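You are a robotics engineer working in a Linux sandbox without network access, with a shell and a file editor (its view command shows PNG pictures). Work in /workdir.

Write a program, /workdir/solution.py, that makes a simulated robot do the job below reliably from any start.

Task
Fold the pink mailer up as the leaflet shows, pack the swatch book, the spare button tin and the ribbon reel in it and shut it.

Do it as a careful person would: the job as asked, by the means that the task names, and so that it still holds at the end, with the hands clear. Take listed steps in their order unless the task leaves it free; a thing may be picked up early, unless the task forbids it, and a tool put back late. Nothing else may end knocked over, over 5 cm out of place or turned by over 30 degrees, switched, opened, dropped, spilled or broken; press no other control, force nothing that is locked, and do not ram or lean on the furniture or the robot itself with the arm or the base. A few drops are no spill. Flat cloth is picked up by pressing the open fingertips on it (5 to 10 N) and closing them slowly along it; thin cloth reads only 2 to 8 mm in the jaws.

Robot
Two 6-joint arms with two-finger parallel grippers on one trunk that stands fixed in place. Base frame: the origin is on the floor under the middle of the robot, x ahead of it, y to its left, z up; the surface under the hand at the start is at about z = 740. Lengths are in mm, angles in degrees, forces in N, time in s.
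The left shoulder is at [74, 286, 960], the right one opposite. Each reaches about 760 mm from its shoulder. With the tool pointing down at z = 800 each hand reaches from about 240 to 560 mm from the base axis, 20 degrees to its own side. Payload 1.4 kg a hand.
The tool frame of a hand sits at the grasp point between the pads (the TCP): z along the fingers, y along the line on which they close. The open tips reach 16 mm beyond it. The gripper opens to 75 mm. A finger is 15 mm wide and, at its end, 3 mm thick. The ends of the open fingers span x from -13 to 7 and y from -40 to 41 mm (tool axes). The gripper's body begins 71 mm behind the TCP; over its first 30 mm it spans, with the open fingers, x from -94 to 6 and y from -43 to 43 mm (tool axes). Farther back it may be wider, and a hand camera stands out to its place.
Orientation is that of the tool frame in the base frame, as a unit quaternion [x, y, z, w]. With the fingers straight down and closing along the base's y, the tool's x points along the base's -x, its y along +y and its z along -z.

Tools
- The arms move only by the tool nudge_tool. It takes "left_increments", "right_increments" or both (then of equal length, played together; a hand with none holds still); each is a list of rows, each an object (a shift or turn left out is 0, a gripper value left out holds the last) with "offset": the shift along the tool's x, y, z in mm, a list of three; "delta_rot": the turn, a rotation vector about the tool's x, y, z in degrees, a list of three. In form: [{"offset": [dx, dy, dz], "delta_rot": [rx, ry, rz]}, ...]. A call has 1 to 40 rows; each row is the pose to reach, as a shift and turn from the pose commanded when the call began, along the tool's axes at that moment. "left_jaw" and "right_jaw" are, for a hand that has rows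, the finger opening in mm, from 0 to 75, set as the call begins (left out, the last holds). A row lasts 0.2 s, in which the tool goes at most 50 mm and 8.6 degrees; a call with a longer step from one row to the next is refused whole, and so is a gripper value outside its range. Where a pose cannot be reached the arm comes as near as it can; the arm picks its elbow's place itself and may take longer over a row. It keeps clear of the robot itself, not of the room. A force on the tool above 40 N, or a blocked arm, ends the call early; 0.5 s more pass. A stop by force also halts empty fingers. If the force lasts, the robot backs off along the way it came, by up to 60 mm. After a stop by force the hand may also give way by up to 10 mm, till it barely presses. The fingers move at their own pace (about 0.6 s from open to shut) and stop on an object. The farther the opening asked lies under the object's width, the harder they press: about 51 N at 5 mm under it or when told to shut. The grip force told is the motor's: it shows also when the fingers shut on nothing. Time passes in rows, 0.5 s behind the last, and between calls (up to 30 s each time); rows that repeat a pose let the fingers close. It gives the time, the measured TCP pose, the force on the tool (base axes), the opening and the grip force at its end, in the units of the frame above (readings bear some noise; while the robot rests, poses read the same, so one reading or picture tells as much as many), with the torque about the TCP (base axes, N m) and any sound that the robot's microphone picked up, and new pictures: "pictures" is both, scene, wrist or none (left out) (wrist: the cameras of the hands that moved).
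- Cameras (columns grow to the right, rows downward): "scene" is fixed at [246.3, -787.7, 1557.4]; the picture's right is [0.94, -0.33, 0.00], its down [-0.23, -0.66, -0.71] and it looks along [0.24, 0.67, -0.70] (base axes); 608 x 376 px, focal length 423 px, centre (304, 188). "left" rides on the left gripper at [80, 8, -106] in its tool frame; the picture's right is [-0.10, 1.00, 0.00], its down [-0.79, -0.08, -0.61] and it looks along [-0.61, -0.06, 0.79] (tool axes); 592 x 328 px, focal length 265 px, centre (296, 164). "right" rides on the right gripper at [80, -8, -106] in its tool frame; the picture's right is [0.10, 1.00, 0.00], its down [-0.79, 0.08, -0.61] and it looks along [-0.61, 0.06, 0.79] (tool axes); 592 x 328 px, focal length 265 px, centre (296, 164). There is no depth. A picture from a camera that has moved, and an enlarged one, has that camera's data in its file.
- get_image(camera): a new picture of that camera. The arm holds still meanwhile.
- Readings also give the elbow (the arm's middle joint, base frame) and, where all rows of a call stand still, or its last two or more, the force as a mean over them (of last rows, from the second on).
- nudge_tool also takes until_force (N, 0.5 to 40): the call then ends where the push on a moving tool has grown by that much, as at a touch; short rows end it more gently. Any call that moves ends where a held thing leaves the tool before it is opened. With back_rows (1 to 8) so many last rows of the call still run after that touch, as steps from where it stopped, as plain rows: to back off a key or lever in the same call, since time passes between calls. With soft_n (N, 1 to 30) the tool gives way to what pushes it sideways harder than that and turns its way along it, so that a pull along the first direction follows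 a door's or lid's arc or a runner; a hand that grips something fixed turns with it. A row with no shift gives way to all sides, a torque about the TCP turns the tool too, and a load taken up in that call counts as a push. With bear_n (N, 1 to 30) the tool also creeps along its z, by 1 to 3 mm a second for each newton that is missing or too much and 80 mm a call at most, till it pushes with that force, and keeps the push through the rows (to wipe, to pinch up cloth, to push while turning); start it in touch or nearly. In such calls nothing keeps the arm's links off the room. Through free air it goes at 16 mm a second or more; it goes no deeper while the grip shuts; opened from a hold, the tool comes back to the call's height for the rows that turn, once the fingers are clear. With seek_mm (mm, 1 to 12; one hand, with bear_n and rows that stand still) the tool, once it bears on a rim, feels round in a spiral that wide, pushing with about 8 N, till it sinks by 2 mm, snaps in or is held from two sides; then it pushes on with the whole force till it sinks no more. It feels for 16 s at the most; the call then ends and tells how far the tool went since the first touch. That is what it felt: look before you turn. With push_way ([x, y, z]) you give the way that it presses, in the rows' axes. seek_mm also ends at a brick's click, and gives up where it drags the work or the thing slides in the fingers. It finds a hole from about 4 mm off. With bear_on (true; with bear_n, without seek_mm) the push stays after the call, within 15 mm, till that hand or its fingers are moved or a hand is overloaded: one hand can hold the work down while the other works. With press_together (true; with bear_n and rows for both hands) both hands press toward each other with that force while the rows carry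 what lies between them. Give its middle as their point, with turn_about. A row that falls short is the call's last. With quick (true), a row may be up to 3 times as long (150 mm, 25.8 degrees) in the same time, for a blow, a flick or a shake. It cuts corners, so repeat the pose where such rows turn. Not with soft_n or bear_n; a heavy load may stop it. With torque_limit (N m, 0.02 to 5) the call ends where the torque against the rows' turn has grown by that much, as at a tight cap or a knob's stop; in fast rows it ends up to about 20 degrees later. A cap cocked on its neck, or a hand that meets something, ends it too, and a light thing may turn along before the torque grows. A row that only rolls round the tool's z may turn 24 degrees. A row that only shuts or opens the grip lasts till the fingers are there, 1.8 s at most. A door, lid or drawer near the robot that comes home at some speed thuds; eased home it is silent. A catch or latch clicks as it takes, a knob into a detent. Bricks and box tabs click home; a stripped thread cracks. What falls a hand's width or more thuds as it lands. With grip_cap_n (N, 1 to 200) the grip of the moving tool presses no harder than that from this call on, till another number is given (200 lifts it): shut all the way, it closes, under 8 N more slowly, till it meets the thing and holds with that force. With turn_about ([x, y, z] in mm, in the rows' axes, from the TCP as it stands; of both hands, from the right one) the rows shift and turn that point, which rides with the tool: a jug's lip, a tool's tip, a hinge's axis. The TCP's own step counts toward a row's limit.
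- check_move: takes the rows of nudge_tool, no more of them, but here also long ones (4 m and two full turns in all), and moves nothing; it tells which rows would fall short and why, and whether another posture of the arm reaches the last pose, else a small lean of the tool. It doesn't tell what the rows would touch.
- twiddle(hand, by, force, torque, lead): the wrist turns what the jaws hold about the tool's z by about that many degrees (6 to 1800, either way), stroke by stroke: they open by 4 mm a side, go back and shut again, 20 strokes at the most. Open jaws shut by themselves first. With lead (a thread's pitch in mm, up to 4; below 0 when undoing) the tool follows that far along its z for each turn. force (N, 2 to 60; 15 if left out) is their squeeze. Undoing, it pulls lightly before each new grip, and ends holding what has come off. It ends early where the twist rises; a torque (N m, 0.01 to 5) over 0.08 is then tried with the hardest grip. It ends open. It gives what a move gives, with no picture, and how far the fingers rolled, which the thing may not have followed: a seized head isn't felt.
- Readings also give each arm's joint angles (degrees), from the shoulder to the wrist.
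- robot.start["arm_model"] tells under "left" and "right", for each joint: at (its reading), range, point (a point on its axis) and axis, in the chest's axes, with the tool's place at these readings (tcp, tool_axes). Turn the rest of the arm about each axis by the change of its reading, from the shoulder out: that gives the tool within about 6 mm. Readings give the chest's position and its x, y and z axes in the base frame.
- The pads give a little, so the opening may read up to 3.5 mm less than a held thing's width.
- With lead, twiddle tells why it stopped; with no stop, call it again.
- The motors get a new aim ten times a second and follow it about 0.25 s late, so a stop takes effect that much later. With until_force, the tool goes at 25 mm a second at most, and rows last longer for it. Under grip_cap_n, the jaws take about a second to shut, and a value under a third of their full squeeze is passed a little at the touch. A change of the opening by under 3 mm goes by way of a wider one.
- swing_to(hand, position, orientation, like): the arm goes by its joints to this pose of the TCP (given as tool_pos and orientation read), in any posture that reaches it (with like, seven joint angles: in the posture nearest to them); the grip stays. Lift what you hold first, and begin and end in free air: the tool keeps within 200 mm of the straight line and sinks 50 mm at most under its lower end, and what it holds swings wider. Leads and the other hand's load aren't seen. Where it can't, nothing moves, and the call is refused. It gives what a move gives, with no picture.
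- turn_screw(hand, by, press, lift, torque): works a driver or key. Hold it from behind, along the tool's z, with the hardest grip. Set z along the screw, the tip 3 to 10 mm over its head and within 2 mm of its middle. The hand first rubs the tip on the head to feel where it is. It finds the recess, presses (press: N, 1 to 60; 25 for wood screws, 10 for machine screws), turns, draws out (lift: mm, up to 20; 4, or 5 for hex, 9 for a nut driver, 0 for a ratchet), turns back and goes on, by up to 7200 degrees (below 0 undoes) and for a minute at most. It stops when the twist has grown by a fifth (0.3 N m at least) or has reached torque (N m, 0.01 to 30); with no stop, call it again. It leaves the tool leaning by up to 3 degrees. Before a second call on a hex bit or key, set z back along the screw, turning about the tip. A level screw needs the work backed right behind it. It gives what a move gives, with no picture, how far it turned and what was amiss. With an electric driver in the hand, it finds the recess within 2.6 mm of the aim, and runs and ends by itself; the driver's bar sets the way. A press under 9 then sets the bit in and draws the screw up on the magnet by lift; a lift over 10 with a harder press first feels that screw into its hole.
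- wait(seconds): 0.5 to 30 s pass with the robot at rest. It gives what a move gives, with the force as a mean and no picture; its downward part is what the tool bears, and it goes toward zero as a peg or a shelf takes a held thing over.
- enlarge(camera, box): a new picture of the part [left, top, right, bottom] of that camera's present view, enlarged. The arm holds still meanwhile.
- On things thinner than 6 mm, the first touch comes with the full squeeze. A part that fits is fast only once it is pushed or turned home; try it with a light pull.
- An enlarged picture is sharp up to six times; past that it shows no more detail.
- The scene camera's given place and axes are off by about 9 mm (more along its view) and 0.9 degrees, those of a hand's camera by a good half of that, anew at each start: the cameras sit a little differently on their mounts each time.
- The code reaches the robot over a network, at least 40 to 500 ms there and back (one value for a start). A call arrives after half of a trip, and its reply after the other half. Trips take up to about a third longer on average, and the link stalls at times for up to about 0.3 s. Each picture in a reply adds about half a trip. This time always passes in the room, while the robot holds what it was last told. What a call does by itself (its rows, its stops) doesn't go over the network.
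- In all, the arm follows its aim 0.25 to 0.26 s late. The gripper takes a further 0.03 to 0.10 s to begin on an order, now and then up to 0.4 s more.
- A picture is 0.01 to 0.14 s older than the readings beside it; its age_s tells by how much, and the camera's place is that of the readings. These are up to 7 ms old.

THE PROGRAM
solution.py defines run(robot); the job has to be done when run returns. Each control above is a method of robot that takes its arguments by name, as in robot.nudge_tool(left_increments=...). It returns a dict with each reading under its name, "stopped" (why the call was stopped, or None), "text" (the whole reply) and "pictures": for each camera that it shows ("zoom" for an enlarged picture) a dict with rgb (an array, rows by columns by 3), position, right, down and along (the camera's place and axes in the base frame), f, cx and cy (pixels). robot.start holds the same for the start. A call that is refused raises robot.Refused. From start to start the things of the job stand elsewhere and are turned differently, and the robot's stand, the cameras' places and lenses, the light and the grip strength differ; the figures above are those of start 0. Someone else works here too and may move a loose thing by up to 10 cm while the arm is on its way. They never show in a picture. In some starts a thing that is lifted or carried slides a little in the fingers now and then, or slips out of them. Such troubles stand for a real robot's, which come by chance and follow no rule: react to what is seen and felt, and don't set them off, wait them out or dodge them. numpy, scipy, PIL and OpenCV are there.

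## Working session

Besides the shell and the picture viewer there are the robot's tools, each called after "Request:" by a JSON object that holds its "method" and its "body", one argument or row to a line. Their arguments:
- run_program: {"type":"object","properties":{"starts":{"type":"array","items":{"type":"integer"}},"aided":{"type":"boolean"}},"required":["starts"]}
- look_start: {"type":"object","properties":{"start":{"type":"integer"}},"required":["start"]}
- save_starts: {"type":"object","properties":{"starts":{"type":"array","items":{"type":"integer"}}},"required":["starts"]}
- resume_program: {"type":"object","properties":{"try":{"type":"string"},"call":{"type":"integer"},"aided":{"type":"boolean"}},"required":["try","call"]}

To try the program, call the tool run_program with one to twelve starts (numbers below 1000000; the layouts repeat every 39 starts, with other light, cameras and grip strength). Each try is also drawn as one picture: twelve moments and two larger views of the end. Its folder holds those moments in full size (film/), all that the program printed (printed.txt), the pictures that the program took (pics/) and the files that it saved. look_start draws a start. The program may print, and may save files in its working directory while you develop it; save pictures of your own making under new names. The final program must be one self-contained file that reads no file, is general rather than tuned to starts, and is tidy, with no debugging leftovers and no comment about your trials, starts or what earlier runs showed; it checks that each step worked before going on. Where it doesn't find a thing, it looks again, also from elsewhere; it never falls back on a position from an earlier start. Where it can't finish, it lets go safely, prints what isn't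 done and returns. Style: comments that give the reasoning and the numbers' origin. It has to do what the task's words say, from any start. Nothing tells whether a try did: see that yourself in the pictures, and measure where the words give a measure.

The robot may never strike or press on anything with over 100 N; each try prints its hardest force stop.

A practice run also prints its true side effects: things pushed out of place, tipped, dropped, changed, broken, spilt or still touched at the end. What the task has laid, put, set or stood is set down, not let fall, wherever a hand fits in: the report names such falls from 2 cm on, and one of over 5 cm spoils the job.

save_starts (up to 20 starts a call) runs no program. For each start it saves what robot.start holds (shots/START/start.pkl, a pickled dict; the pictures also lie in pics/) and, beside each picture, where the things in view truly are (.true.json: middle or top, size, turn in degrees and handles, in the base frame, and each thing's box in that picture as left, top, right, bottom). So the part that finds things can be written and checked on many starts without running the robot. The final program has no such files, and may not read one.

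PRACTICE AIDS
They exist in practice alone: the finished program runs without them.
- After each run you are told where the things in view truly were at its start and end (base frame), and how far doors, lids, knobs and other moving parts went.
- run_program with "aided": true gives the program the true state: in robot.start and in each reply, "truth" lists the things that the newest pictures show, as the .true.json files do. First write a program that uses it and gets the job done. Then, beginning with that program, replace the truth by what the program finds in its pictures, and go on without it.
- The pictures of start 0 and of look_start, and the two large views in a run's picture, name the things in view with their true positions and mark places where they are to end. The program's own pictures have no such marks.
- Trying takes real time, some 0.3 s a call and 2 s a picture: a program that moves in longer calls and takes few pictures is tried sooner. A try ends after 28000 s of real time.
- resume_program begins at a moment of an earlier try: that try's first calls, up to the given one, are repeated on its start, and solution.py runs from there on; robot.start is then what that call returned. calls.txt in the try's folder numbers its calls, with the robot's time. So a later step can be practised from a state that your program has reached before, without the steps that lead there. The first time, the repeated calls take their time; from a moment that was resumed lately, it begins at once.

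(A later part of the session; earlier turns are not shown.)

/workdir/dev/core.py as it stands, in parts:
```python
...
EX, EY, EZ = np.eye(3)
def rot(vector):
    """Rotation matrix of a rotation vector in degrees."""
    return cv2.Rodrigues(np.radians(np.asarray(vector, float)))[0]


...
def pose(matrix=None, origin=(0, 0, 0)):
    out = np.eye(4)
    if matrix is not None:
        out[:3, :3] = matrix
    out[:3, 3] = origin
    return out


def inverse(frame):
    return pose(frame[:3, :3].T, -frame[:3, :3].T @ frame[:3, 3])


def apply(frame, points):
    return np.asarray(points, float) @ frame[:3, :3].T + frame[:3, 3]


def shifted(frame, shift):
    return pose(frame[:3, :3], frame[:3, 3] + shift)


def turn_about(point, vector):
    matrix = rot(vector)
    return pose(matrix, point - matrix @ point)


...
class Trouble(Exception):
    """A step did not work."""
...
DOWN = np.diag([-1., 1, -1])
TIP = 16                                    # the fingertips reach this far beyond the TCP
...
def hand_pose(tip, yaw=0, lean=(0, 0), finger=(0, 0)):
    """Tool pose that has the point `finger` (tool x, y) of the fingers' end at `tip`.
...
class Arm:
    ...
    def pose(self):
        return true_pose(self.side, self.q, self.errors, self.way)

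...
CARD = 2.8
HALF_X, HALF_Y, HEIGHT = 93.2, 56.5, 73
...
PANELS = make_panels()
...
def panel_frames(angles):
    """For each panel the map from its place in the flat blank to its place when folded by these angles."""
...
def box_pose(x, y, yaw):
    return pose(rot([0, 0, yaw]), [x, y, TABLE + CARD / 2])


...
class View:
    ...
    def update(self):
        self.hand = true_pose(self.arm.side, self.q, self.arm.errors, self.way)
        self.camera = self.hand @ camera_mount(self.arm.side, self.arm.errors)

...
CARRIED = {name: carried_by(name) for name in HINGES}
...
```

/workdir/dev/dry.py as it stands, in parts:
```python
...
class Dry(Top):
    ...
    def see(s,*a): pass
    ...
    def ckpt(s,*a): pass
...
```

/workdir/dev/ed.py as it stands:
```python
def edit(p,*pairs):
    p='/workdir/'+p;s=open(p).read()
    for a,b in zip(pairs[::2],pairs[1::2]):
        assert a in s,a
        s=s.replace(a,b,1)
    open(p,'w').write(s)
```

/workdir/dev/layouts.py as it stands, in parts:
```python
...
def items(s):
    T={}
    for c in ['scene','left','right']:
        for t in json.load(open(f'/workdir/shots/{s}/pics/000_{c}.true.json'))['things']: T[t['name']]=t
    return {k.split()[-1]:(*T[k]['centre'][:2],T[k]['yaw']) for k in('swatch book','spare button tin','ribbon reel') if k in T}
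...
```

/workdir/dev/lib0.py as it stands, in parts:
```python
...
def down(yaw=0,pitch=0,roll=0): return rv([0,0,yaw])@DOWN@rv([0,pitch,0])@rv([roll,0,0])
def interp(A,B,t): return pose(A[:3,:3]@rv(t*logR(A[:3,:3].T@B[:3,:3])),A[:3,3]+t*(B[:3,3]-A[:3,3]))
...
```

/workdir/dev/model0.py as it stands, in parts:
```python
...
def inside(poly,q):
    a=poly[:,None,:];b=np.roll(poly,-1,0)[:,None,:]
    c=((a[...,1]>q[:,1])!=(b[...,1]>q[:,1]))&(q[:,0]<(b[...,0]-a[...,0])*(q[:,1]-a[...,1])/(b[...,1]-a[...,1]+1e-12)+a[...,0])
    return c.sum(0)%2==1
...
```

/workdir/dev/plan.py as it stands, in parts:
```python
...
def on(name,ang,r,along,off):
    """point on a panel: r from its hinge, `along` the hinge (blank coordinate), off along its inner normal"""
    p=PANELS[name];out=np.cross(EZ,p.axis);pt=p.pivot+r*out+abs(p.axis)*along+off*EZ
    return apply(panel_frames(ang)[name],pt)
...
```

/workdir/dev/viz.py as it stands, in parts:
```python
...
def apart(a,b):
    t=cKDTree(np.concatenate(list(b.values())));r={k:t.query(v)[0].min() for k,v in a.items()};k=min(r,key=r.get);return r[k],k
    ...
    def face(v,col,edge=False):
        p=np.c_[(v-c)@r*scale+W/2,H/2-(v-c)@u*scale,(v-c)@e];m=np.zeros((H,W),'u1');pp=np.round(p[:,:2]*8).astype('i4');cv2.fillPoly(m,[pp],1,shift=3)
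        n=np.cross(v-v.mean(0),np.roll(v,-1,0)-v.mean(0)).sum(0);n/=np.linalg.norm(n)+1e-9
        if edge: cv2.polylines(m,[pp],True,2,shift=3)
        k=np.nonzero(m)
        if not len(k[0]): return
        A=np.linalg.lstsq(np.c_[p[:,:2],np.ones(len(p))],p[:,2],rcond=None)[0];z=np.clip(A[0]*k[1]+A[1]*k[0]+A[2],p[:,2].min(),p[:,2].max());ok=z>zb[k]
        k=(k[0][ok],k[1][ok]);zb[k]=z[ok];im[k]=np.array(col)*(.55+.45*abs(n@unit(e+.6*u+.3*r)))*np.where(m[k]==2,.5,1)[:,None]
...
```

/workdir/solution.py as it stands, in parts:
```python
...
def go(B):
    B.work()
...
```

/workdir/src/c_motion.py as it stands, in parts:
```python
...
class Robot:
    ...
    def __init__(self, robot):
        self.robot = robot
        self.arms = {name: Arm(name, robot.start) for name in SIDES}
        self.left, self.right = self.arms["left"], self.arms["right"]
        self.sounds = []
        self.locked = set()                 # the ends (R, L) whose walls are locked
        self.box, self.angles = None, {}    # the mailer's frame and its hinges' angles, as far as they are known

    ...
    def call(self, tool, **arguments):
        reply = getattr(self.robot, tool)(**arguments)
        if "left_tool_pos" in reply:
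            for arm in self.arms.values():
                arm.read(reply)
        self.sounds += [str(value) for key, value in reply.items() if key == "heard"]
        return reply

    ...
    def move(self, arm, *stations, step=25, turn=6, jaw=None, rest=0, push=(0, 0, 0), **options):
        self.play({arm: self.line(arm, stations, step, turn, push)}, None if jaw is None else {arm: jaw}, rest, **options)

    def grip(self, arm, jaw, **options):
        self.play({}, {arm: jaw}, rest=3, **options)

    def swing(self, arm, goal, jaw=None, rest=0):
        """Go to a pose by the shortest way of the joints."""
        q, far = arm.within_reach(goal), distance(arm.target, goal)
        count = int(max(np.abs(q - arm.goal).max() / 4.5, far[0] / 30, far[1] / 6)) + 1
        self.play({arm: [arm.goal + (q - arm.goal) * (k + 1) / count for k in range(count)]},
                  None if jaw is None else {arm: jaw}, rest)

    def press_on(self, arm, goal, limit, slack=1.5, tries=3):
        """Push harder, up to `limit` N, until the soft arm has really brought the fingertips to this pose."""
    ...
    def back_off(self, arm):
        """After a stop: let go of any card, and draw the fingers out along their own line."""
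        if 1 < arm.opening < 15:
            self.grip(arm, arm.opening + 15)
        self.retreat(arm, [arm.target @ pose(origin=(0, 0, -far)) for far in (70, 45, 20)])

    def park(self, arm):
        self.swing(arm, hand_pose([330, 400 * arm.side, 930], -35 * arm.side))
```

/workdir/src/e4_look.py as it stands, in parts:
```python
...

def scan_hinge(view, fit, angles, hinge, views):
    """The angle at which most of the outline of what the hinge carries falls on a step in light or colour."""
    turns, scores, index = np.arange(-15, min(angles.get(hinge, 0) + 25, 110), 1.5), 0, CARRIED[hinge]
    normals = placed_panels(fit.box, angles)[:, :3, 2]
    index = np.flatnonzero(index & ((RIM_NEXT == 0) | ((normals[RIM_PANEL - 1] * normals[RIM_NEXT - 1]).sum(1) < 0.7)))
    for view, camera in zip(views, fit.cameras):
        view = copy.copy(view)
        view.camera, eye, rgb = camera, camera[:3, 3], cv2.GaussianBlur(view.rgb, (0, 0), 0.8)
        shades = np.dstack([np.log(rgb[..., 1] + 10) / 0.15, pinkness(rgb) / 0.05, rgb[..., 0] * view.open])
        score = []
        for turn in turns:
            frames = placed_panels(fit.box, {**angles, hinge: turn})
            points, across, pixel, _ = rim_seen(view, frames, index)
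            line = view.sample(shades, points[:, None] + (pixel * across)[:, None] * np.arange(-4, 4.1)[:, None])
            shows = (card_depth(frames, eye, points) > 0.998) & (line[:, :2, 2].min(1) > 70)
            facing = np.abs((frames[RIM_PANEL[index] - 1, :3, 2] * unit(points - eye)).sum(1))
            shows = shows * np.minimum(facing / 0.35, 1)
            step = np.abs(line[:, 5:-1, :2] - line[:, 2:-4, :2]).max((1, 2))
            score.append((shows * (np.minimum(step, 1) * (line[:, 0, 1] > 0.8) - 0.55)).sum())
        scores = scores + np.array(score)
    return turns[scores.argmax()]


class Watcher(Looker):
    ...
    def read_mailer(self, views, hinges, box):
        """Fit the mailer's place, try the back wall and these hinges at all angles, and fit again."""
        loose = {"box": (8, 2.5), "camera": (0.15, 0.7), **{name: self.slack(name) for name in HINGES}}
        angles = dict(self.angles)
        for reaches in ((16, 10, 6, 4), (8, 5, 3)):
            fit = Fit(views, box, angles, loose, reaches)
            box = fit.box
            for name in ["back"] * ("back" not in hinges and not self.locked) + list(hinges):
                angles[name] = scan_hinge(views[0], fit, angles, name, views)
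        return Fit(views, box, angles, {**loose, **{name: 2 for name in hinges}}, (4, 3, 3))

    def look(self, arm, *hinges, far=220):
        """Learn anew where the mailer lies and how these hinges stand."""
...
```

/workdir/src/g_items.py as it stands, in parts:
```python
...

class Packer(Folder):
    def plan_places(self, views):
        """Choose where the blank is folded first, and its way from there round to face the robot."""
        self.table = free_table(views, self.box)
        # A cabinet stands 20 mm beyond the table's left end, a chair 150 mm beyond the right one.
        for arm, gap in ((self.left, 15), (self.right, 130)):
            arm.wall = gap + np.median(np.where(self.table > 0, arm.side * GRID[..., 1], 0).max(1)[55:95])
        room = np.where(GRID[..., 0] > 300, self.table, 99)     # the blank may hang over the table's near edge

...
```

```bash
cd /workdir; cat > src/f_ops.py <<'E'


# ---------------------------------------------------------------- handling the card

# The creases are stiff and springy: one that was bent to A degrees comes back to about 0.55 (A - 8), so a panel has
# to go to 170 to stay upright. They also hold more than the light blank weighs, so one hand keeps the mailer down
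# while the other folds. The arms give by 5 to 8 mm a newton sideways; each push is therefore stated with its force.
# A "nose" is the shut fingers pushing on a panel's outer face. Yaws and leans are those that keep the gripper's
# body and its camera off the card, the robot's stand and the other hand.

FLIP_Y = np.diag([1., -1, 1, 1])
FLIP_X = np.diag([-1., 1, 1, 1])
BACK_STOP = 83.5                            # once the side walls are locked, the back ears stop the back wall here
SHUTTING_PLACE = (360, -40, -50)            # turned so, the upright lid is within the left hand's reach


class Place:
    """A frame in which hand poses and forces are written. It may be mirrored, for the other side or hand."""

    def __init__(self, frame):
        self.frame = frame
        self.flip = FLIP_Y if np.linalg.det(frame) < 0 else np.eye(4)

    def __call__(self, tip, yaw=0, lean=(0, 0), finger=(0, 0)):
        """As hand_pose, but at yaw 0 the camera is on the -y side."""
        return self.frame @ hand_pose(tip, yaw + 90, lean, finger) @ self.flip

    def turned(self, tip, axes, finger):
        """The same with the hand's turn from upright given as a matrix."""
        axes = axes @ rot([0, 0, 90]) @ DOWN
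        return self.frame @ pose(axes, np.asarray(tip, float) - axes @ [*finger, TIP]) @ self.flip

    def force(self, *force):
        return self.frame[:3, :3] @ np.array(force, float)

    def tip(self, arm):
        return apply(inverse(self.frame), arm.tip)


def point_on(name, angles, out, along, off):
    """A point `out` from a panel's hinge, at `along` on it, and `off` the card to the inside."""
    panel = PANELS[name]
    flat = panel.pivot + out * np.cross(EZ, panel.axis) + along * np.abs(panel.axis) + off * EZ
    return apply(panel_frames(angles)[name], flat)


def normal_of(name, angles):
    return panel_frames(angles)[name][:3, 2]


class Holder(Watcher):
    """The ways to keep the mailer down, and to check a fold."""

    def side(self, arm):
        """The mailer's frame, mirrored for the left hand so that +x is always the hand's own side."""
        return Place(self.box @ (FLIP_X if arm is self.left else np.eye(4)))

    def hold(self, arm, spot, lean, force):
        """Press the mailer's floor to the table with the shut fingers."""
        at = Place(self.box)
        self.move(arm, at((*spot, 10), -90, lean), jaw=0)
        arm.anchor, arm.weight = at((*spot, 1.5), -90, lean), force
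        self.press(arm)

    def press(self, arm):
        self.move(arm, arm.anchor, push=(0, 0, -arm.weight), step=7)

    def let_up(self, arm, height=20):
        """Take the push off before moving on, or the fingers would drag the card along."""
        arm.anchor = None
        self.move(arm, shifted(arm.target, 8 * EZ), step=10)
        self.move(arm, shifted(arm.target, (height - 8) * EZ))

    def pinch(self, arm):
        """Shut the fingers and tell whether there is card between them."""
        self.grip(arm, 0)
        return 1 < arm.opening < 2 * CARD

    def handle(self, arm, up=0):
        """The upright front wall serves as a handle. Both hands fit on it at once if they lean apart."""
        return self.side(arm)((48, -HALF_Y, 50 + up), 90, (33, 0))

    def beside_handle(self, arm):
        return self.side(arm)((130, -70, 130), 70, (35, 0))

    def take_handle(self, arm):
        for _ in range(3):
            self.move(arm, self.handle(arm, 45), jaw=45)
            self.move(arm, self.handle(arm), step=10)
            if self.pinch(arm):
                arm.anchor, arm.weight, self.angles["front"] = self.handle(arm), 12, 90
                return
            self.grip(arm, 45)
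            self.move(arm, self.handle(arm, 45), self.beside_handle(arm))
            self.look(arm, "front")
            self.move(arm, self.beside_handle(arm))
        raise Trouble(f"the {arm.name} hand found no front wall to hold")

    def drop_handle(self, arm):
        self.move(arm, arm.anchor, step=7)
        arm.anchor = None
        self.grip(arm, 45)
        self.move(arm, self.handle(arm, 45), self.beside_handle(arm))

    def swap_hold(self, arm):
        """This hand takes the handle over, and the other one is free to fold."""
        self.move(arm, self.side(arm)((110, -70, 130), 90, (33, 0)))
        self.take_handle(arm)
        self.drop_handle(self.other(arm))
        self.press(arm)
        self.look(self.other(arm))

    def slide(self, arm, *places):
        """Slide the mailer by its handle through these places (x, y, yaw), and hold it down at the last."""
        for place in places:
            self.box = box_pose(*place)
            self.move(arm, self.handle(arm, 1), step=15, turn=4)
        arm.anchor = self.handle(arm)
        self.press(arm)
        self.look(self.other(arm))

    def attempt(self, fold, arm):
        """A fold may catch on the card. Then the hand backs off, and the other one takes its hold up again."""
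        try:
            fold(arm)
        except Stopped:
            self.back_off(arm)
            if self.other(arm).anchor is not None:
                self.press(self.other(arm))

    def insist(self, fold, arm, hinge, usual, needed, far=220):
        """Fold and look until the panel springs back little farther than is usual, or at least stays as needed."""
        for _ in range(3):
            self.attempt(fold, arm)
            self.angles[hinge] = usual
            self.look(arm, hinge, far=far)
            if self.angles[hinge] >= (usual + needed) / 2:
                return
        if self.angles[hinge] < needed:
            raise Trouble(f"the mailer's {hinge} panel does not stay folded")


# ---------------------------------------------------------------- the leaflet's second picture: back and front wall

class WallFolder(Holder):
    def scoop(self, arm, at):
        """Work the outer finger under a flat flap. `at` has its origin on the edge, x pointing away from the card.

        No fingertip slips under card that lies flat. But an upright pad that is pressed on the cut edge takes the
        edge up by friction; the finger then turns about its corner till it lies under the flap.
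        """
        def hand(x, z, axes):
            return at.turned((x, 0, z), axes, (-6.5, -35))

        # The first lift only loosens the tuck flap's crease, which holds the most when it is new.
        upright = rot([0, 6, 0])
        self.move(arm, hand(8, 20, upright), jaw=70)
        self.move(arm, hand(6, -1, upright), step=5, push=at.force(0, 0, -1.5))
        self.move(arm, (hand(-1, -1, upright), at.force(-3, 0, -1)), (hand(-1, 18, upright), at.force(-3, 0, 0.7)),
                  (hand(-1, 1, upright), at.force(-3, 0, 0)), step=3.5)
        corner = rot([0, 5, 0]) @ rot([-1, 0, 0]) @ rot([0, 0, 4])
        self.move(arm, hand(4, 2, upright), (hand(4, -1, corner), at.force(0, 0, -1.5)), step=5)
        self.move(arm, hand(-1, -1, corner), step=4, push=at.force(-4, 0, -1))
        spun = rot([18, 0, 0]) @ corner
        turned = rot([0, 0, -14]) @ spun
        laid = rot([0, 37, 0]) @ turned
        self.move(arm, *(hand(-1, 14, axes) for axes in (corner, spun, turned, laid)), step=4, turn=4,
                  push=at.force(-4, 0, 0.7))
        self.move(arm, hand(-17, 14, laid), step=5, push=at.force(-1, 0, 0.5))

    def raise_back(self, left):
        """Back wall, lid and tuck flap go up as one: the long lever bends the crease that is farthest away."""
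        at, edge = Place(self.box), Place(self.box @ pose(rot([0, 0, 90]), (-20, 305.6, 0)) @ FLIP_Y)
        self.swing(left, edge.turned((8, 0, 80), rot([0, 6, 0]), (-6.5, -35)))
        self.scoop(left, edge)
        self.see((0, 150, 30), 300)

        def arc(angle, out=228):
            return at(point_on("back", {"back": angle}, out, -20, -1.5), -90,
                      (np.interp(angle, [5, 30], [-10, -25]), np.interp(angle, [5, 30], [42, 30])), (0, 35))

        self.move(left, *((arc(angle), 1.2 * at.force(*normal_of("back", {"back": angle})))
                          for angle in range(10, 131, 10)), step=14)
        self.see((0, 50, 100), 300)
        self.move(left, *(arc(angle) for angle in range(120, 59, -10)), arc(50, 240), arc(48, 290), step=20)

    def crease_back(self, left):
        """The nose slides down from the tuck flap to the back wall itself and presses that well past upright."""
        at, first = Place(self.box), min(self.angles["back"] - 5, 60)

        def nose(angle, out, lean, force=0):
            angles = {"back": angle}
            sideways = np.interp(out, [80, 220, 275], [-12, -30, -40])
            return (at(point_on("back", angles, out, 0, -4), -90, (sideways, lean)),
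                    force * at.force(*normal_of("back", angles)))

        self.move(left, nose(first, 275, 38), jaw=0)
        self.move(left, nose(first, 215, 42), nose(70, 205, 42), nose(85, 160, 42, 0.4), nose(95, 110, 38, 1),
                  nose(110, 70, 30, 2), nose(125, 60, 22, 3), nose(137, 60, 15, 3), step=12)
        # From 138 degrees on the ears lie on the side flaps and have to bend too, which takes about 10 N.
        last = nose(147, 60, 15, 8)
        self.move(left, last, step=4)
        self.press_on(left, last[0], 14)
        self.see((0, 0, 60), 300)
        self.move(left, nose(125, 62, 22), nose(100, 70, 35), nose(70, 85, 52), nose(45, 130, 52), step=12)

    def fold_back(self):
        """The right hand holds the floor, lying low enough for the lid to pass over it."""
        left, right = self.left, self.right
        self.swing(right, Place(self.box)((0, -25, 70), -90, (0, -55)))
        self.hold(right, (0, -25), (0, -55), 15)
        self.insist(self.raise_back, left, "back", 57, 25, 300)
        self.let_up(right, 12)
        self.hold(right, (0, -50), (0, -55), 14)
        self.insist(self.crease_back, left, "back", 84, 68, 300)
        self.let_up(right)

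    def on_lid(self, angle, out=225):
        return Place(self.box)(point_on("back", {"back": angle}, out, -20, 4), -90, (-30, 5))

    def raise_front(self, right):
        """Drawing the lid back tips the whole blank up by 20 degrees, so that the front wall can be pinched."""
        left, first = self.left, self.angles.get("front", 0) + 10

        def hand(angle, tilt=0, out=50):
            frame = turn_about(PANELS["back"].pivot, (-tilt, 0, 0))
            tip = point_on("front", {"front": angle}, out, 22 + (50 - out) / 2, 0)
            axes = rot([90 - angle - tilt, 0, 0]) @ rot([0, -25, 0]) @ rot([0, 0, -90])
            return Place(self.box).turned(apply(frame, tip), axes, (0, 0))

        self.move(right, Place(self.box)((15, -150, 60), -90, (0, -50)))
        self.move(left, self.on_lid(68, 285), self.on_lid(100, 285), self.on_lid(100), jaw=0)
        self.move(left, *(self.on_lid(angle) for angle in (90, 80, 70, 60, 52, 46)), step=14)
        self.angles["back"] = 68            # a crease has friction: drawn back, the wall stays this much lower
        self.move(right, hand(first, 20, 95), jaw=75)
        self.move(right, hand(first, 20), step=12)
        held = self.pinch(right)
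        self.see((0, 0, 60), 300)
        self.move(left, self.on_lid(60), self.on_lid(70, 285))
        if not held:
            self.move(right, hand(first, 20, 100))
            return
        # The pinch turns the wall while the table holds the floor. On the way the blank is drawn to where the
        # right hand reaches the next poses best.
        self.move(right, hand(25, 10), hand(45, 1), step=8, turn=4)
        self.box = box_pose(*self.first + [-5, -16, 3])
        self.move(right, hand(60, 1), step=10)
        self.move(right, *(hand(angle) for angle in range(75, 106, 15)), turn=5, push=(0, 0, -3))
        self.see((0, 0, 60), 300)
        self.move(right, *(hand(angle) for angle in (90, 70, 52)))
        self.grip(right, 30)
        self.move(right, hand(52, 0, 100))

    def crease_front(self, right):
        at = Place(self.box)

        def nose(angle, force=0, out=56):
            angles = {"front": angle}
            return (at(point_on("front", angles, out, -30, -4), -90, (0, -50)),
                    force * at.force(*normal_of("front", angles)))

        self.move(right, nose(28, 0, 105), jaw=0)
        self.move(right, nose(28), nose(45), nose(60, 1), nose(80, 2), nose(95, 3), nose(110, 3), nose(125, 3),
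                  nose(137, 3), step=8)
        self.move(right, nose(158, 13, 54), step=4)     # the ears hold the wall up at about 148
        self.see((0, -50, 30))
        self.move(right, nose(125), nose(100), nose(70, 0, 70), nose(55, 0, 110), step=12)

    def fold_front(self):
        left, right = self.left, self.right
        # From the usual distance the camera would see the half raised wall edge on.
        self.insist(self.raise_front, right, "front", 50, 34, 110)
        self.move(left, self.on_lid(95, 280), Place(self.box)((-55, 20, 110), -90, (-10, 0)))
        self.hold(left, (-55, 30), (-10, 0), 18)
        self.insist(self.crease_front, right, "front", 85, 70)

    def bring_round(self):
        """Turn the mailer to face the robot, so that each hand has one side of it."""
        self.park(self.right)
        self.let_up(self.left, 90)
        self.take_handle(self.left)
        self.slide(self.left, *self.detour)


# ---------------------------------------------------------------- third to fifth picture: ears and side walls

# The poses are written for the right side ("R"); side() mirrors them for the left hand.

class SideFolder(WallFolder):
    def fold_back_ear(self, arm):
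        """Two strokes, since the wrist cannot turn far enough for one: halfway from behind, the rest from the side."""
        at = self.side(arm)

        def nose(angle, force=0, out=34):
            angles = {"back": 87, "back ear R": angle}
            return (at(point_on("back ear R", angles, out, 76, -4), -22, (46, np.interp(angle, [0, 80], [-15, -25]))),
                    force * at.force(*normal_of("back ear R", angles)))

        def shove(angle, force=0, out=41):
            angles = {"back": np.interp(angle, [60, 175], [80, 58]), "back ear R": angle}   # the wall gives way too
            return (at(point_on("back ear R", angles, out, 84, -5), 90, (46, -22)),
                    force * at.force(*normal_of("back ear R", angles)))

        self.move(arm, at((190, 40, 90), -22, (46, -15)), at((170, 88, 24), -22, (46, -15)), jaw=0)
        self.move(arm, at((125, 90, 20), -22, (46, -15)), step=12)
        self.move(arm, nose(0, 1), *(nose(angle, 2.5) for angle in (20, 40, 60, 80, 95)), step=7)
        self.move(arm, nose(70), nose(45), at((175, 40, 50), -22, (46, -20)), at((200, 0, 70), 35, (46, -20)), step=14)
        self.move(arm, at((175, 45, 50), 90, (46, -22)), shove(25, 0, 48), step=14)
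        self.move(arm, shove(50), shove(70, 1), *(shove(angle, 2.2) for angle in (90, 110, 130, 150)), shove(175, 2.5),
                  step=7)
        self.see((90, 0, 30), 150)
        self.move(arm, *(shove(angle) for angle in (150, 120, 90, 60)), at((165, 10, 60), 90, (40, -10)), step=12)

    def fold_front_ear(self, arm):
        """Creasing the front wall has bent this ear outward by up to 40 degrees, so the nose starts behind that."""
        at = self.side(arm)

        def nose(angle, force=0, out=38):
            angles = {"front": 90, "front ear R": angle}
            return (at(point_on("front ear R", angles, out, -98.5, -4), 95, (32, 12)),
                    force * at.force(*normal_of("front ear R", angles)))

        self.move(arm, at((175, -60, 70), 95, (32, 12)), at((155, -108, 50), 95, (32, 12)), nose(-50, 0, 45), jaw=0)
        self.move(arm, nose(-25), nose(0, 1), *(nose(angle, 2) for angle in range(20, 161, 20)), step=7)
        self.see((90, 0, 30), 150)
        self.move(arm, *(nose(angle) for angle in (130, 100, 60)), at((160, -30, 90), 95, (32, 12)), step=12)

    def fold_ears(self, arm):
        # The side wall takes an ear along if that stands at 68 degrees or more.
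        self.insist(self.fold_back_ear, arm, "back ear " + arm.end, 91, 68)
        self.insist(self.fold_front_ear, arm, "front ear " + arm.end, 91, 68)

    def draw_lid(self, arm):
        """Push the leaning back wall upright again. Else its ear stands in the way of the inner wall's tabs."""
        at = self.side(arm)

        def hook(angle, x, force=0):
            angles = {"back": angle}
            return (at(point_on("back", angles, 135, x, -4), -60, (50, -5)),
                    force * at.force(*normal_of("back", angles)))

        self.move(arm, at((185, -20, 100), 0, (40, 0)), hook(80, 175), hook(57, 170), hook(57, 125), jaw=0)
        self.move(arm, hook(75, 125), hook(95, 125, 0.5), step=12)
        self.move(arm, hook(78, 125), hook(76, 175), step=8)

    def under_flap(self, arm, outer, top, out, lean, jaw=0, force=0):
        """A fingertip on the side flap's lower face, `out` beyond the outer wall, when its hinges stand so."""
        at, angles = self.side(arm), {"outer R": outer, "top R": top}
        return (at(point_on("top R", angles, out, -22, -2), 0, (lean, -18), (0, jaw / 2 + 2)),
                force * at.force(*normal_of("top R", angles)))

    def start_side(self, arm):
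        """The other hand lifts the mailer so that the nose gets under the side flap, which is then bent up a little."""
        at, other = self.side(arm), self.other(arm)
        self.move(arm, at((230, -20, 80), 0, (50, 0)), at((275, -28, 12), 0, (52, -8)), jaw=0)
        self.move(other, other.anchor, shifted(other.anchor, 32 * EZ), step=8)
        self.move(arm, at((226, -28, 8), 0, (52, -8)), step=10)
        self.move(other, other.anchor, step=8)
        self.press(other)
        self.move(arm, *(self.under_flap(arm, angle, 0, 58, 50, 0, 1.3) for angle in (15, 30, 45, 55)), step=10)
        self.see((90, 0, 30), 200)
        self.move(arm, *(self.under_flap(arm, angle, 0, out, 50) for angle, out in ((35, 58), (20, 62), (15, 105))),
                  step=14)
        self.move(arm, at((270, -35, 130), 0, (45, 0)))

    def roll_side(self, arm):
        """Raise the flap against the ears and push it over their tops, without letting it spring back."""
        at = self.side(arm)

        def nose(*values):
            return self.under_flap(arm, *values)

        self.move(arm, at((270, -35, 130), 0, (45, 0)), nose(12, 0, 105, 50), nose(12, 0, 58, 50), jaw=0)
        self.move(arm, *(nose(angle, 0, 58, 50, 0, 1) for angle in (30, 45, 60)), step=10)
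        # The jaws open: one finger goes on pushing the flap, and the other comes down outside the outer wall.
        self.move(arm, nose(60, 0, 58, 45, 68, 1), jaw=68, step=12)
        self.move(arm, nose(75, 0, 56, 40, 68, 1), nose(90, 5, 54, 35, 68, 1.5), step=10)
        self.move(arm, nose(90, 25, 52, 28, 68, 3), nose(90, 50, 50, 18, 68, 3), step=8)
        self.move(arm, nose(90, 75, 46, 6, 68, 3), nose(90, 95, 45, 0, 68, 3), step=8)
        self.see((90, 0, 30), 200)
        self.move(arm, self.astride(arm, 113, 62, 68, 3), step=6)
        if at.tip(arm)[2] < HEIGHT - 4:     # else the outer finger stands on the wall
            self.roll_down(arm)
        self.grip(arm, max(24, arm.opening))
        self.move(arm, self.astride(arm, 102, 105, arm.jaw))

    def astride(self, arm, x, z, jaw, down=0, outward=0):
        """The open fingers astride a side wall, the outer one at x."""
        at = self.side(arm)
        return at((x, -22, z), 0, (0, -18), (0, -jaw / 2)), at.force(outward, 0, -down)

    def roll_down(self, arm):
        """The jaws close as they sink, so the inner finger follows the inner wall's arc down to the floor.

        The three layers are 9 mm thick. Squeezed so, the tabs still stand on the floor beside their slots; they
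        drop in when the inner finger alone pushes the wall outward and rubs it down.
        """
        self.move(arm, self.astride(arm, 99, 56, 68, 3), step=6)
        for jaw, z in ((56, 43), (46, 31), (37, 24)):
            self.move(arm, self.astride(arm, 95, z, jaw, 2), jaw=jaw, step=6)
        for z, force in ((19, 3), (16, 4.5), (22, 3), (16, 6)):
            self.move(arm, self.astride(arm, 95, z, 28, 1), jaw=28, step=6)
            for jaw in (18, 9):
                self.move(arm, self.astride(arm, 95, z, jaw), jaw=jaw, rest=2)
            self.see((90, 0, 30), 200)
            if self.clicks < 2:
                self.move(arm, self.astride(arm, 95, z, 9, 0, force), step=6)
                self.move(arm, self.astride(arm, 99, z, 13, 0, force), self.astride(arm, 99, z - 6, 13, 2 * force, force),
                          jaw=13, step=3, rest=1)
                self.see((90, 0, 30), 200)
                self.move(arm, arm.pose, step=6)
            if self.clicks >= 2:
                return

    def fold_side(self, arm):
        outer, top, inner = (f"{name} {arm.end}" for name in ("outer", "top", "inner"))
        self.insist(self.start_side, arm, outer, 20, 12)
        if not self.locked:                 # the first locked wall keeps the back wall upright from then on
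            self.insist(self.draw_lid, arm, "back", 84, 75)
        self.ckpt("drawn" + arm.end)
        self.clicks = 0
        for _ in range(2):
            if self.clicks < 2:
                self.attempt(self.roll_side, arm)
        self.locked.add(arm.end)
        self.angles.update({outer: 90, top: 81, inner: 99, "back": BACK_STOP,
                            "back ear " + arm.end: 90, "front ear " + arm.end: 90})
        # A click between two calls goes unheard. But only its tabs keep the wall upright once it is let go.
        self.look(arm, *[outer] * (self.clicks < 2))
        if self.angles[outer] < 80:
            raise Trouble(f"the tabs of the {arm.name} wall did not lock")
        self.angles[outer] = 90

    def fold_sides(self):
        left, right = self.left, self.right
        self.fold_ears(right)
        self.swap_hold(right)
        self.ckpt("swap1")
        self.fold_ears(left)
        self.fold_side(left)
        self.swap_hold(left)
        self.ckpt("swap2")
        self.fold_side(right)
        self.drop_handle(left)
        self.look(left)
        for arm in (left, right):
            self.park(arm)


# ---------------------------------------------------------------- sixth and seventh picture: the lid

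class LidFolder(SideFolder):
    def fold_wing(self, arm):
        """The wing is pressed flat to the lid, so that it stays square and finds its way in between the side walls."""
        at = self.side(arm)

        def nose(angle, force=0, out=54):
            angles = {"back": BACK_STOP, "lid": np.interp(angle, [0, 20, 60, 100], [0, 10, 4, 0]), "wing R": angle}
            lean = np.interp(angle, [0, 70, 172], [55, 52, 36]), np.interp(angle, [0, 70, 172], [0, -22, -48])
            return (at(point_on("wing R", angles, out, 190, -4), 45, lean),
                    force * at.force(*normal_of("wing R", angles)))

        self.move(arm, at((185, 20, 135), 45, (55, 0)), at((175, 90, 132), 45, (55, 0)), nose(-15), jaw=0)
        self.move(arm, nose(0, 1), nose(20, 3), nose(40, 3), step=7)
        self.move(arm, *(nose(angle, 2) for angle in range(60, 161, 20)), nose(175, 2.5), step=8)
        self.see((60, 50, 100), 200)
        self.move(arm, *(nose(angle) for angle in (150, 120, 90, 65)), at((160, 0, 140), 45, (52, -22)), step=12)

    def fold_tuck(self, arm):
        """The tuck flap is pinched and turned only to about 100 degrees: its spring is what will hold the lid shut."""
        at = self.side(arm)

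        def hand(angle, out=30, force=0):
            angles = {"back": BACK_STOP, "tuck": angle}
            axes = rot([angle + BACK_STOP - 90, 0, 0]) @ rot([0, 35, 0]) @ rot([0, 0, 90])
            return (at.turned(point_on("tuck", angles, out, 25 + (out - 30) * 0.7, 0), axes, (0, 0)),
                    at.force(0, force, 0))

        angle, beside = self.angles.get("tuck", 0), at((170, 30, 245), 90, (40, 0))
        self.move(arm, beside, hand(angle, 78), jaw=45)
        self.move(arm, hand(angle), step=10)
        if self.pinch(arm):
            self.move(arm, *(hand(turn, 30, 2 if turn < 50 else 1.3) for turn in (20, 40, 60, 80, 96) if turn > angle),
                      turn=4)
            self.see((0, 50, 150), 200)
            angle = 50
            self.move(arm, hand(75), hand(angle))
        self.grip(arm, 30)
        self.move(arm, hand(angle, 90), beside)

    def fold_flaps(self):
        left, right = self.left, self.right
        self.move(left, self.beside_handle(left))
        self.take_handle(left)
        self.press(left)
        self.look(right)
        self.insist(self.fold_wing, right, "wing R", 93, 81)
        self.swap_hold(right)
        self.insist(self.fold_wing, left, "wing L", 93, 81)
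        self.slide(right, SHUTTING_PLACE)
        self.ckpt("wings")
        self.insist(self.fold_tuck, left, "tuck", 48, 30)
        self.drop_handle(right)
        self.look(left)

    def lid_rise(self):
        """By how many degrees the lid stands above level."""
        return 180 - self.angles["back"] - self.angles.get("lid", 0)

    def lower_lid(self, arm):
        """The open fingers straddle the tuck flap's crease: one lowers the lid, the other keeps the flap bent in.

        The flap's end clears the front wall only if it is bent by 107 degrees or more when the lid passes 35.
        Meanwhile the other hand holds the mailer down on the top of its side wall.
        """
        at, other = self.side(arm), self.other(arm)
        self.move(other, self.side(other)((100, -10, 110), 0, (28, -15)), jaw=0)
        self.move(other, self.side(other)((90.5, -5, 82), 0, (28, -15)))
        other.anchor, other.weight = self.side(other)((90.5, -5, 74.6), 0, (28, -15)), 12
        self.press(other)

        def fork(rise, up=0, along=0, across=0, lean=None):
            back = np.interp(rise, [75, 180 - BACK_STOP], [91, BACK_STOP])
            angles = {"back": back, "lid": 180 - back - rise}
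            axes = rot([82 - rise if lean is None else lean, 0, 0]) @ rot([0, 20, 0])
            tip = point_on("lid", angles, 85, 0, -1.4) + up * axes[:, 2]
            return (at.turned(tip, axes @ rot([0, 0, 90]), (0, -22)),
                    at.force(*panel_frames(angles)["lid"][:3, :3] @ [0, -along, across]))

        first = min(self.lid_rise(), 180 - BACK_STOP)
        self.move(arm, at((150, 60, 270), 90, (30, 0)), fork(first, 95), jaw=44)
        self.move(arm, fork(first, 75))
        self.move(arm, fork(first, 45), fork(first - 4.5, 15, 2.5), fork(first - 11.5, 0, 3.3), step=7)
        self.see((0, 0, 120), 200)
        self.move(arm, *(fork(rise, 0, 3, 2.5) for rise in (75, 65) if rise < first - 11.5),
                  *(fork(rise, 0, 2.5, 1.5) for rise in (55, 45, 38) if rise < first - 11.5), turn=3)
        self.see((0, 0, 120), 200)
        self.move(arm, *(fork(rise, 0, 2.5, 1.5) for rise in (32, 27)), turn=2)
        # The flap is in. The hand rights itself, so that its outer finger stays above the front wall.
        self.move(arm, fork(23, 0, 1, 2, 42), fork(17, 0, 0, 2.5, 28), fork(8, 0, 0, 3, 20), step=5, turn=3)
        self.see((0, 0, 120), 200)
        self.move(arm, fork(11, 0, 0, 0, 20), fork(11, 50, 0, 0, 20), step=10)

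    def press_lid(self, arm):
        """Press the lid home. The tuck flap has pushed the front wall out a little; the other hand sets that upright."""
        at, other = self.side(arm), self.other(arm)

        def nose(y, z=60):
            return self.side(other)((55, y, z), 80, (33, -18))

        self.move(arm, at((55, -30, 140), 90, (30, 0)), jaw=0)
        self.move(arm, at((40, -35, 95), 90, (30, 0)), step=10)
        arm.anchor, arm.weight = at((40, -35, HEIGHT), 90, (30, 0)), 12
        self.press(arm)
        self.see((0, 0, 120), 200)
        self.move(other, self.beside_handle(other), nose(-95, 100), nose(-85), jaw=0)
        self.move(other, nose(-HALF_Y - 4), step=5, push=at.force(0, 3, 0), rest=1)
        self.see((0, 0, 120), 200)
        self.move(other, nose(-80), step=8)
        self.move(other, nose(-95, 100), self.beside_handle(other))

    def shut(self):
        left, right = self.left, self.right
        for _ in range(5):
            pressing = self.lid_rise() < 32             # the tuck flap is inside the front wall
            self.attempt(self.press_lid if pressing else self.lower_lid, left)
            self.angles.update(back=91, lid=91 if pressing else 80, tuck=88 if pressing else 96)
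            for arm in (left, right):
                if arm.anchor is not None:
                    self.let_up(arm, 70)
            self.park(right)
            self.look(left, "lid")
            if pressing and self.lid_rise() < 6:        # the pictures tell a shut lid's angle to about 4 degrees
                self.park(left)
                return
        raise Trouble("the lid does not stay shut")
E
cd dev; python3 - <<'E'
from ed import edit
edit('src/c_motion.py','''        self.sounds = []
''','''        self.clicks = 0                     # of tabs that went home
''','''        self.sounds += [str(value) for key, value in reply.items() if key == "heard"]
''','''        self.clicks += reply.get("heard", "").count("click")
''')
edit('src/g_items.py','class Packer(Folder)','class Packer(LidFolder)')
edit('src/e4_look.py','''def scan_hinge(view, fit, angles, hinge, views):''','''def scan_hinge(views, fit, angles, hinge):''','scan_hinge(views[0], fit, angles, name, views)','scan_hinge(views, fit, angles, name)',
'''    turns, scores, index = np.arange(-15, min(angles.get(hinge, 0) + 25, 110), 1.5), 0, CARRIED[hinge]
''','''    turns = np.arange(-45 if "ear" in hinge else -15, min(angles.get(hinge, 0) + 25, 110), 1.5)
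    scores, index = 0, CARRIED[hinge]
''')
E
cat t2.py dry.py
```

```text
from dry import *
import sys,os
D=Dry(box_pose(*map(float,sys.argv[1:4])));D.left.wall=float(sys.argv[4]);D.right.wall=555
D.first=np.array(eval(os.environ['F']));y=D.first[1]+float(os.environ.get('D',86));D.detour=[(405, y - 20, -25), (384, y, -45), (372, y - 5, -65), (374, y - 86, -82), (378, 0, -90)];D.locked=set()
for a in D.arms.values():
    g=D.survey(a);D.picture=lambda a:None;list(g);del D.picture;D.watch(a)
D.fold_back();D.fold_front();D.bring_round()
if len(sys.argv)>5:
    D.fold_sides()
    D.things=make_things();D.table=np.full(GRID.shape[:2],99.)
    for t,p in zip(D.things,[(320,D.left.wall-78,135),(310,-440,0),(312,-360,0)]):
        t.place=lying(*p);t.arm=D.left if p[1]>0 else D.right
    def take(t,l):
        g,m=D.best_grasp(t,t.place,l);print(t.name,m);D.swing(t.arm,shifted(t.place@g,70*EZ));D.move(t.arm,shifted(t.place@g,24*EZ),jaw=t.width)
    D.take=take;D.holds=lambda t:True;D.card=True
    D.pack_all()
    for t in D.things[:2]:
        a=t.arm;D.move(a,D.side(a)((190,-40,120),0,(0,-16)))
        try: D.lies_inside(t)
        except StopIteration: pass
        D.move(a,D.side(a)((190,-40,135),0,(0,-16)));D.park(a)
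    D.card=False
    D.fold_flaps();D.shut()
"""kinematic dry run: reach, stand, leaflet, table, hand-hand"""
from plan import *
import core,sys
Top=[c for c in vars(core).values() if isinstance(c,type) and issubclass(c,Robot)][-1]
class Dry(Top):
    def __init__(s,box,ang=None):
        s.arms={}
        for n,sd in SIDES.items():
            T=hand_pose([330,400*sd,930],-35*sd);s.arms[n]=Arm(n,{n+'_orientation':Rotation.from_matrix(T[:3,:3]).as_quat(),n+'_tool_pos':T[:3,3],n+'_opening':0,n+'_joint angles':[0]*7})
        s.left,s.right=s.arms['left'],s.arms['right'];s.box=box;s.sounds=[];s.angles=dict(ang or {});s.k=0;s.ims=[];s.state=None;s.rows=0;s.card=False
    def line(s,arm,stations,step=25,turn=6,push=(0,0,0)):
        out=[];last=arm.target
        for st in stations:
            g=st[0] if isinstance(st,tuple) else st;far,an=distance(last,g);n=max(1,int(max(far/25,an/8))+1)
            for t in np.arange(1,n+1)/n: out.append((between(last,g,t),np.array(st[1] if isinstance(st,tuple) else push,float)))
            last=g
        s.bad=[(arm.room(T,F),apply(inverse(s.box),apply(T,[0,0,TIP])),arm.solve(T)[0]) for T,F in out]
        return [b[2] for b in s.bad]
    def swing(s,arm,goal,jaw=None,**o):
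        if jaw is not None: arm.jaw=arm.opening=jaw
        q=arm.solve(goal)[0];n=int(abs(q-arm.goal).max()/5)+1;s.play({arm:[arm.goal+(q-arm.goal)*(k+1)/n for k in range(n)]},swing=True)
    def play(s,rows,jaws=None,rest=0,swing=False,**o):
        s.k+=1;fr=sys._getframe();
        while fr.f_code.co_name in('play','move','swing','grip','rise','park','hold','press_on','look_at','look'): fr=fr.f_back
        for a,j in (jaws or {}).items(): a.jaw=a.opening=j
        for a,path in rows.items():
            b=s.left if a is s.right else s.right;ot=cKDTree(np.concatenate(list(arm_cloud(b.side,b.q,b.jaw).values())));w={}
            for q in path:
                T=chain(a.side,q)[0];cl=arm_cloud(a.side,q,a.jaw);P=np.concatenate(list(cl.values()));tip=apply(inverse(s.box),apply(T,[0,0,TIP])).round()
                c={'room':(a.room(T) if swing else 99,8),'other':(ot.query(P[::3],distance_upper_bound=50)[0].min(),20),'leaflet':(room_gap(cl)[1],15),'wall':(a.wall-(P[:,1]*a.side).max(),25),'table':(min(v[:,2].min() for k,v in cl.items() if k[:3] not in('tip','fin'))-TABLE,10)}
                if swing or s.card:
                    for k,v in clear(cl,s.box,s.angles,() if swing or getattr(s,'free',0) else ('',),15).items():
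                        if not swing and k[1] not in getattr(s,'only',PANELS): continue
                        if swing or k[0][:3]!='fin' or v<1: c['/'.join(k)]=(v,12 if k[0][:3]!='fin' or swing else 1)
                for k,(v,lim) in c.items():
                    if v<lim and v<w.get(k,(99,))[0]: w[k]=(round(v),tip)
            if not swing and hasattr(s,'bad'):
                m=min(s.bad,key=lambda t:t[0])
                if m[0]<8: w['room']=(round(m[0]),m[1].round(),m[2].round())
                del s.bad
            if w: print(f'{fr.f_code.co_name}:{fr.f_lineno} {a.name[0]}',*[f'{k} {v[0]}@{v[1]}'+(f' q{v[2]}' if len(v)>2 else '') for k,v in sorted(w.items(),key=lambda t:t[1][0])[:4]])
            a.goal=a.aim=a.q=path[-1]
    def press_on(s,*a,**k): return True
    def see(s,*a): pass
    def look(s,arm,*h,far=220):
        NOM={'back':48 if s.angles.get('back',0)<40 else 83,'front':52 if s.angles.get('front',0)<50 else 88,'tuck':50,'lid':92}
        for k in h: s.angles[k]=NOM.get(k,(25 if s.angles[k]<50 else 90) if k[:3]=='out' else s.angles[k] if k[:3] in('top','inn') else 91)
        c=s.card;s.card=True;s.free=True
        try: s.look_at(arm,h,far)
        except StopIteration: pass
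        s.card=c;s.free=False
    def picture(s,arm): raise StopIteration
    def pinch(s,arm): arm.jaw=arm.opening=2.5;return True
    def clicks(s): return 2
    def ckpt(s,*a): pass
    def snap(s,view=(200,35)): s.ims.append(draw([(a.side,a.q,a.jaw) for a in s.arms.values()],s.box,s.angles,view,size=(310,250),scale=.5,label=str(len(s.ims))))
```

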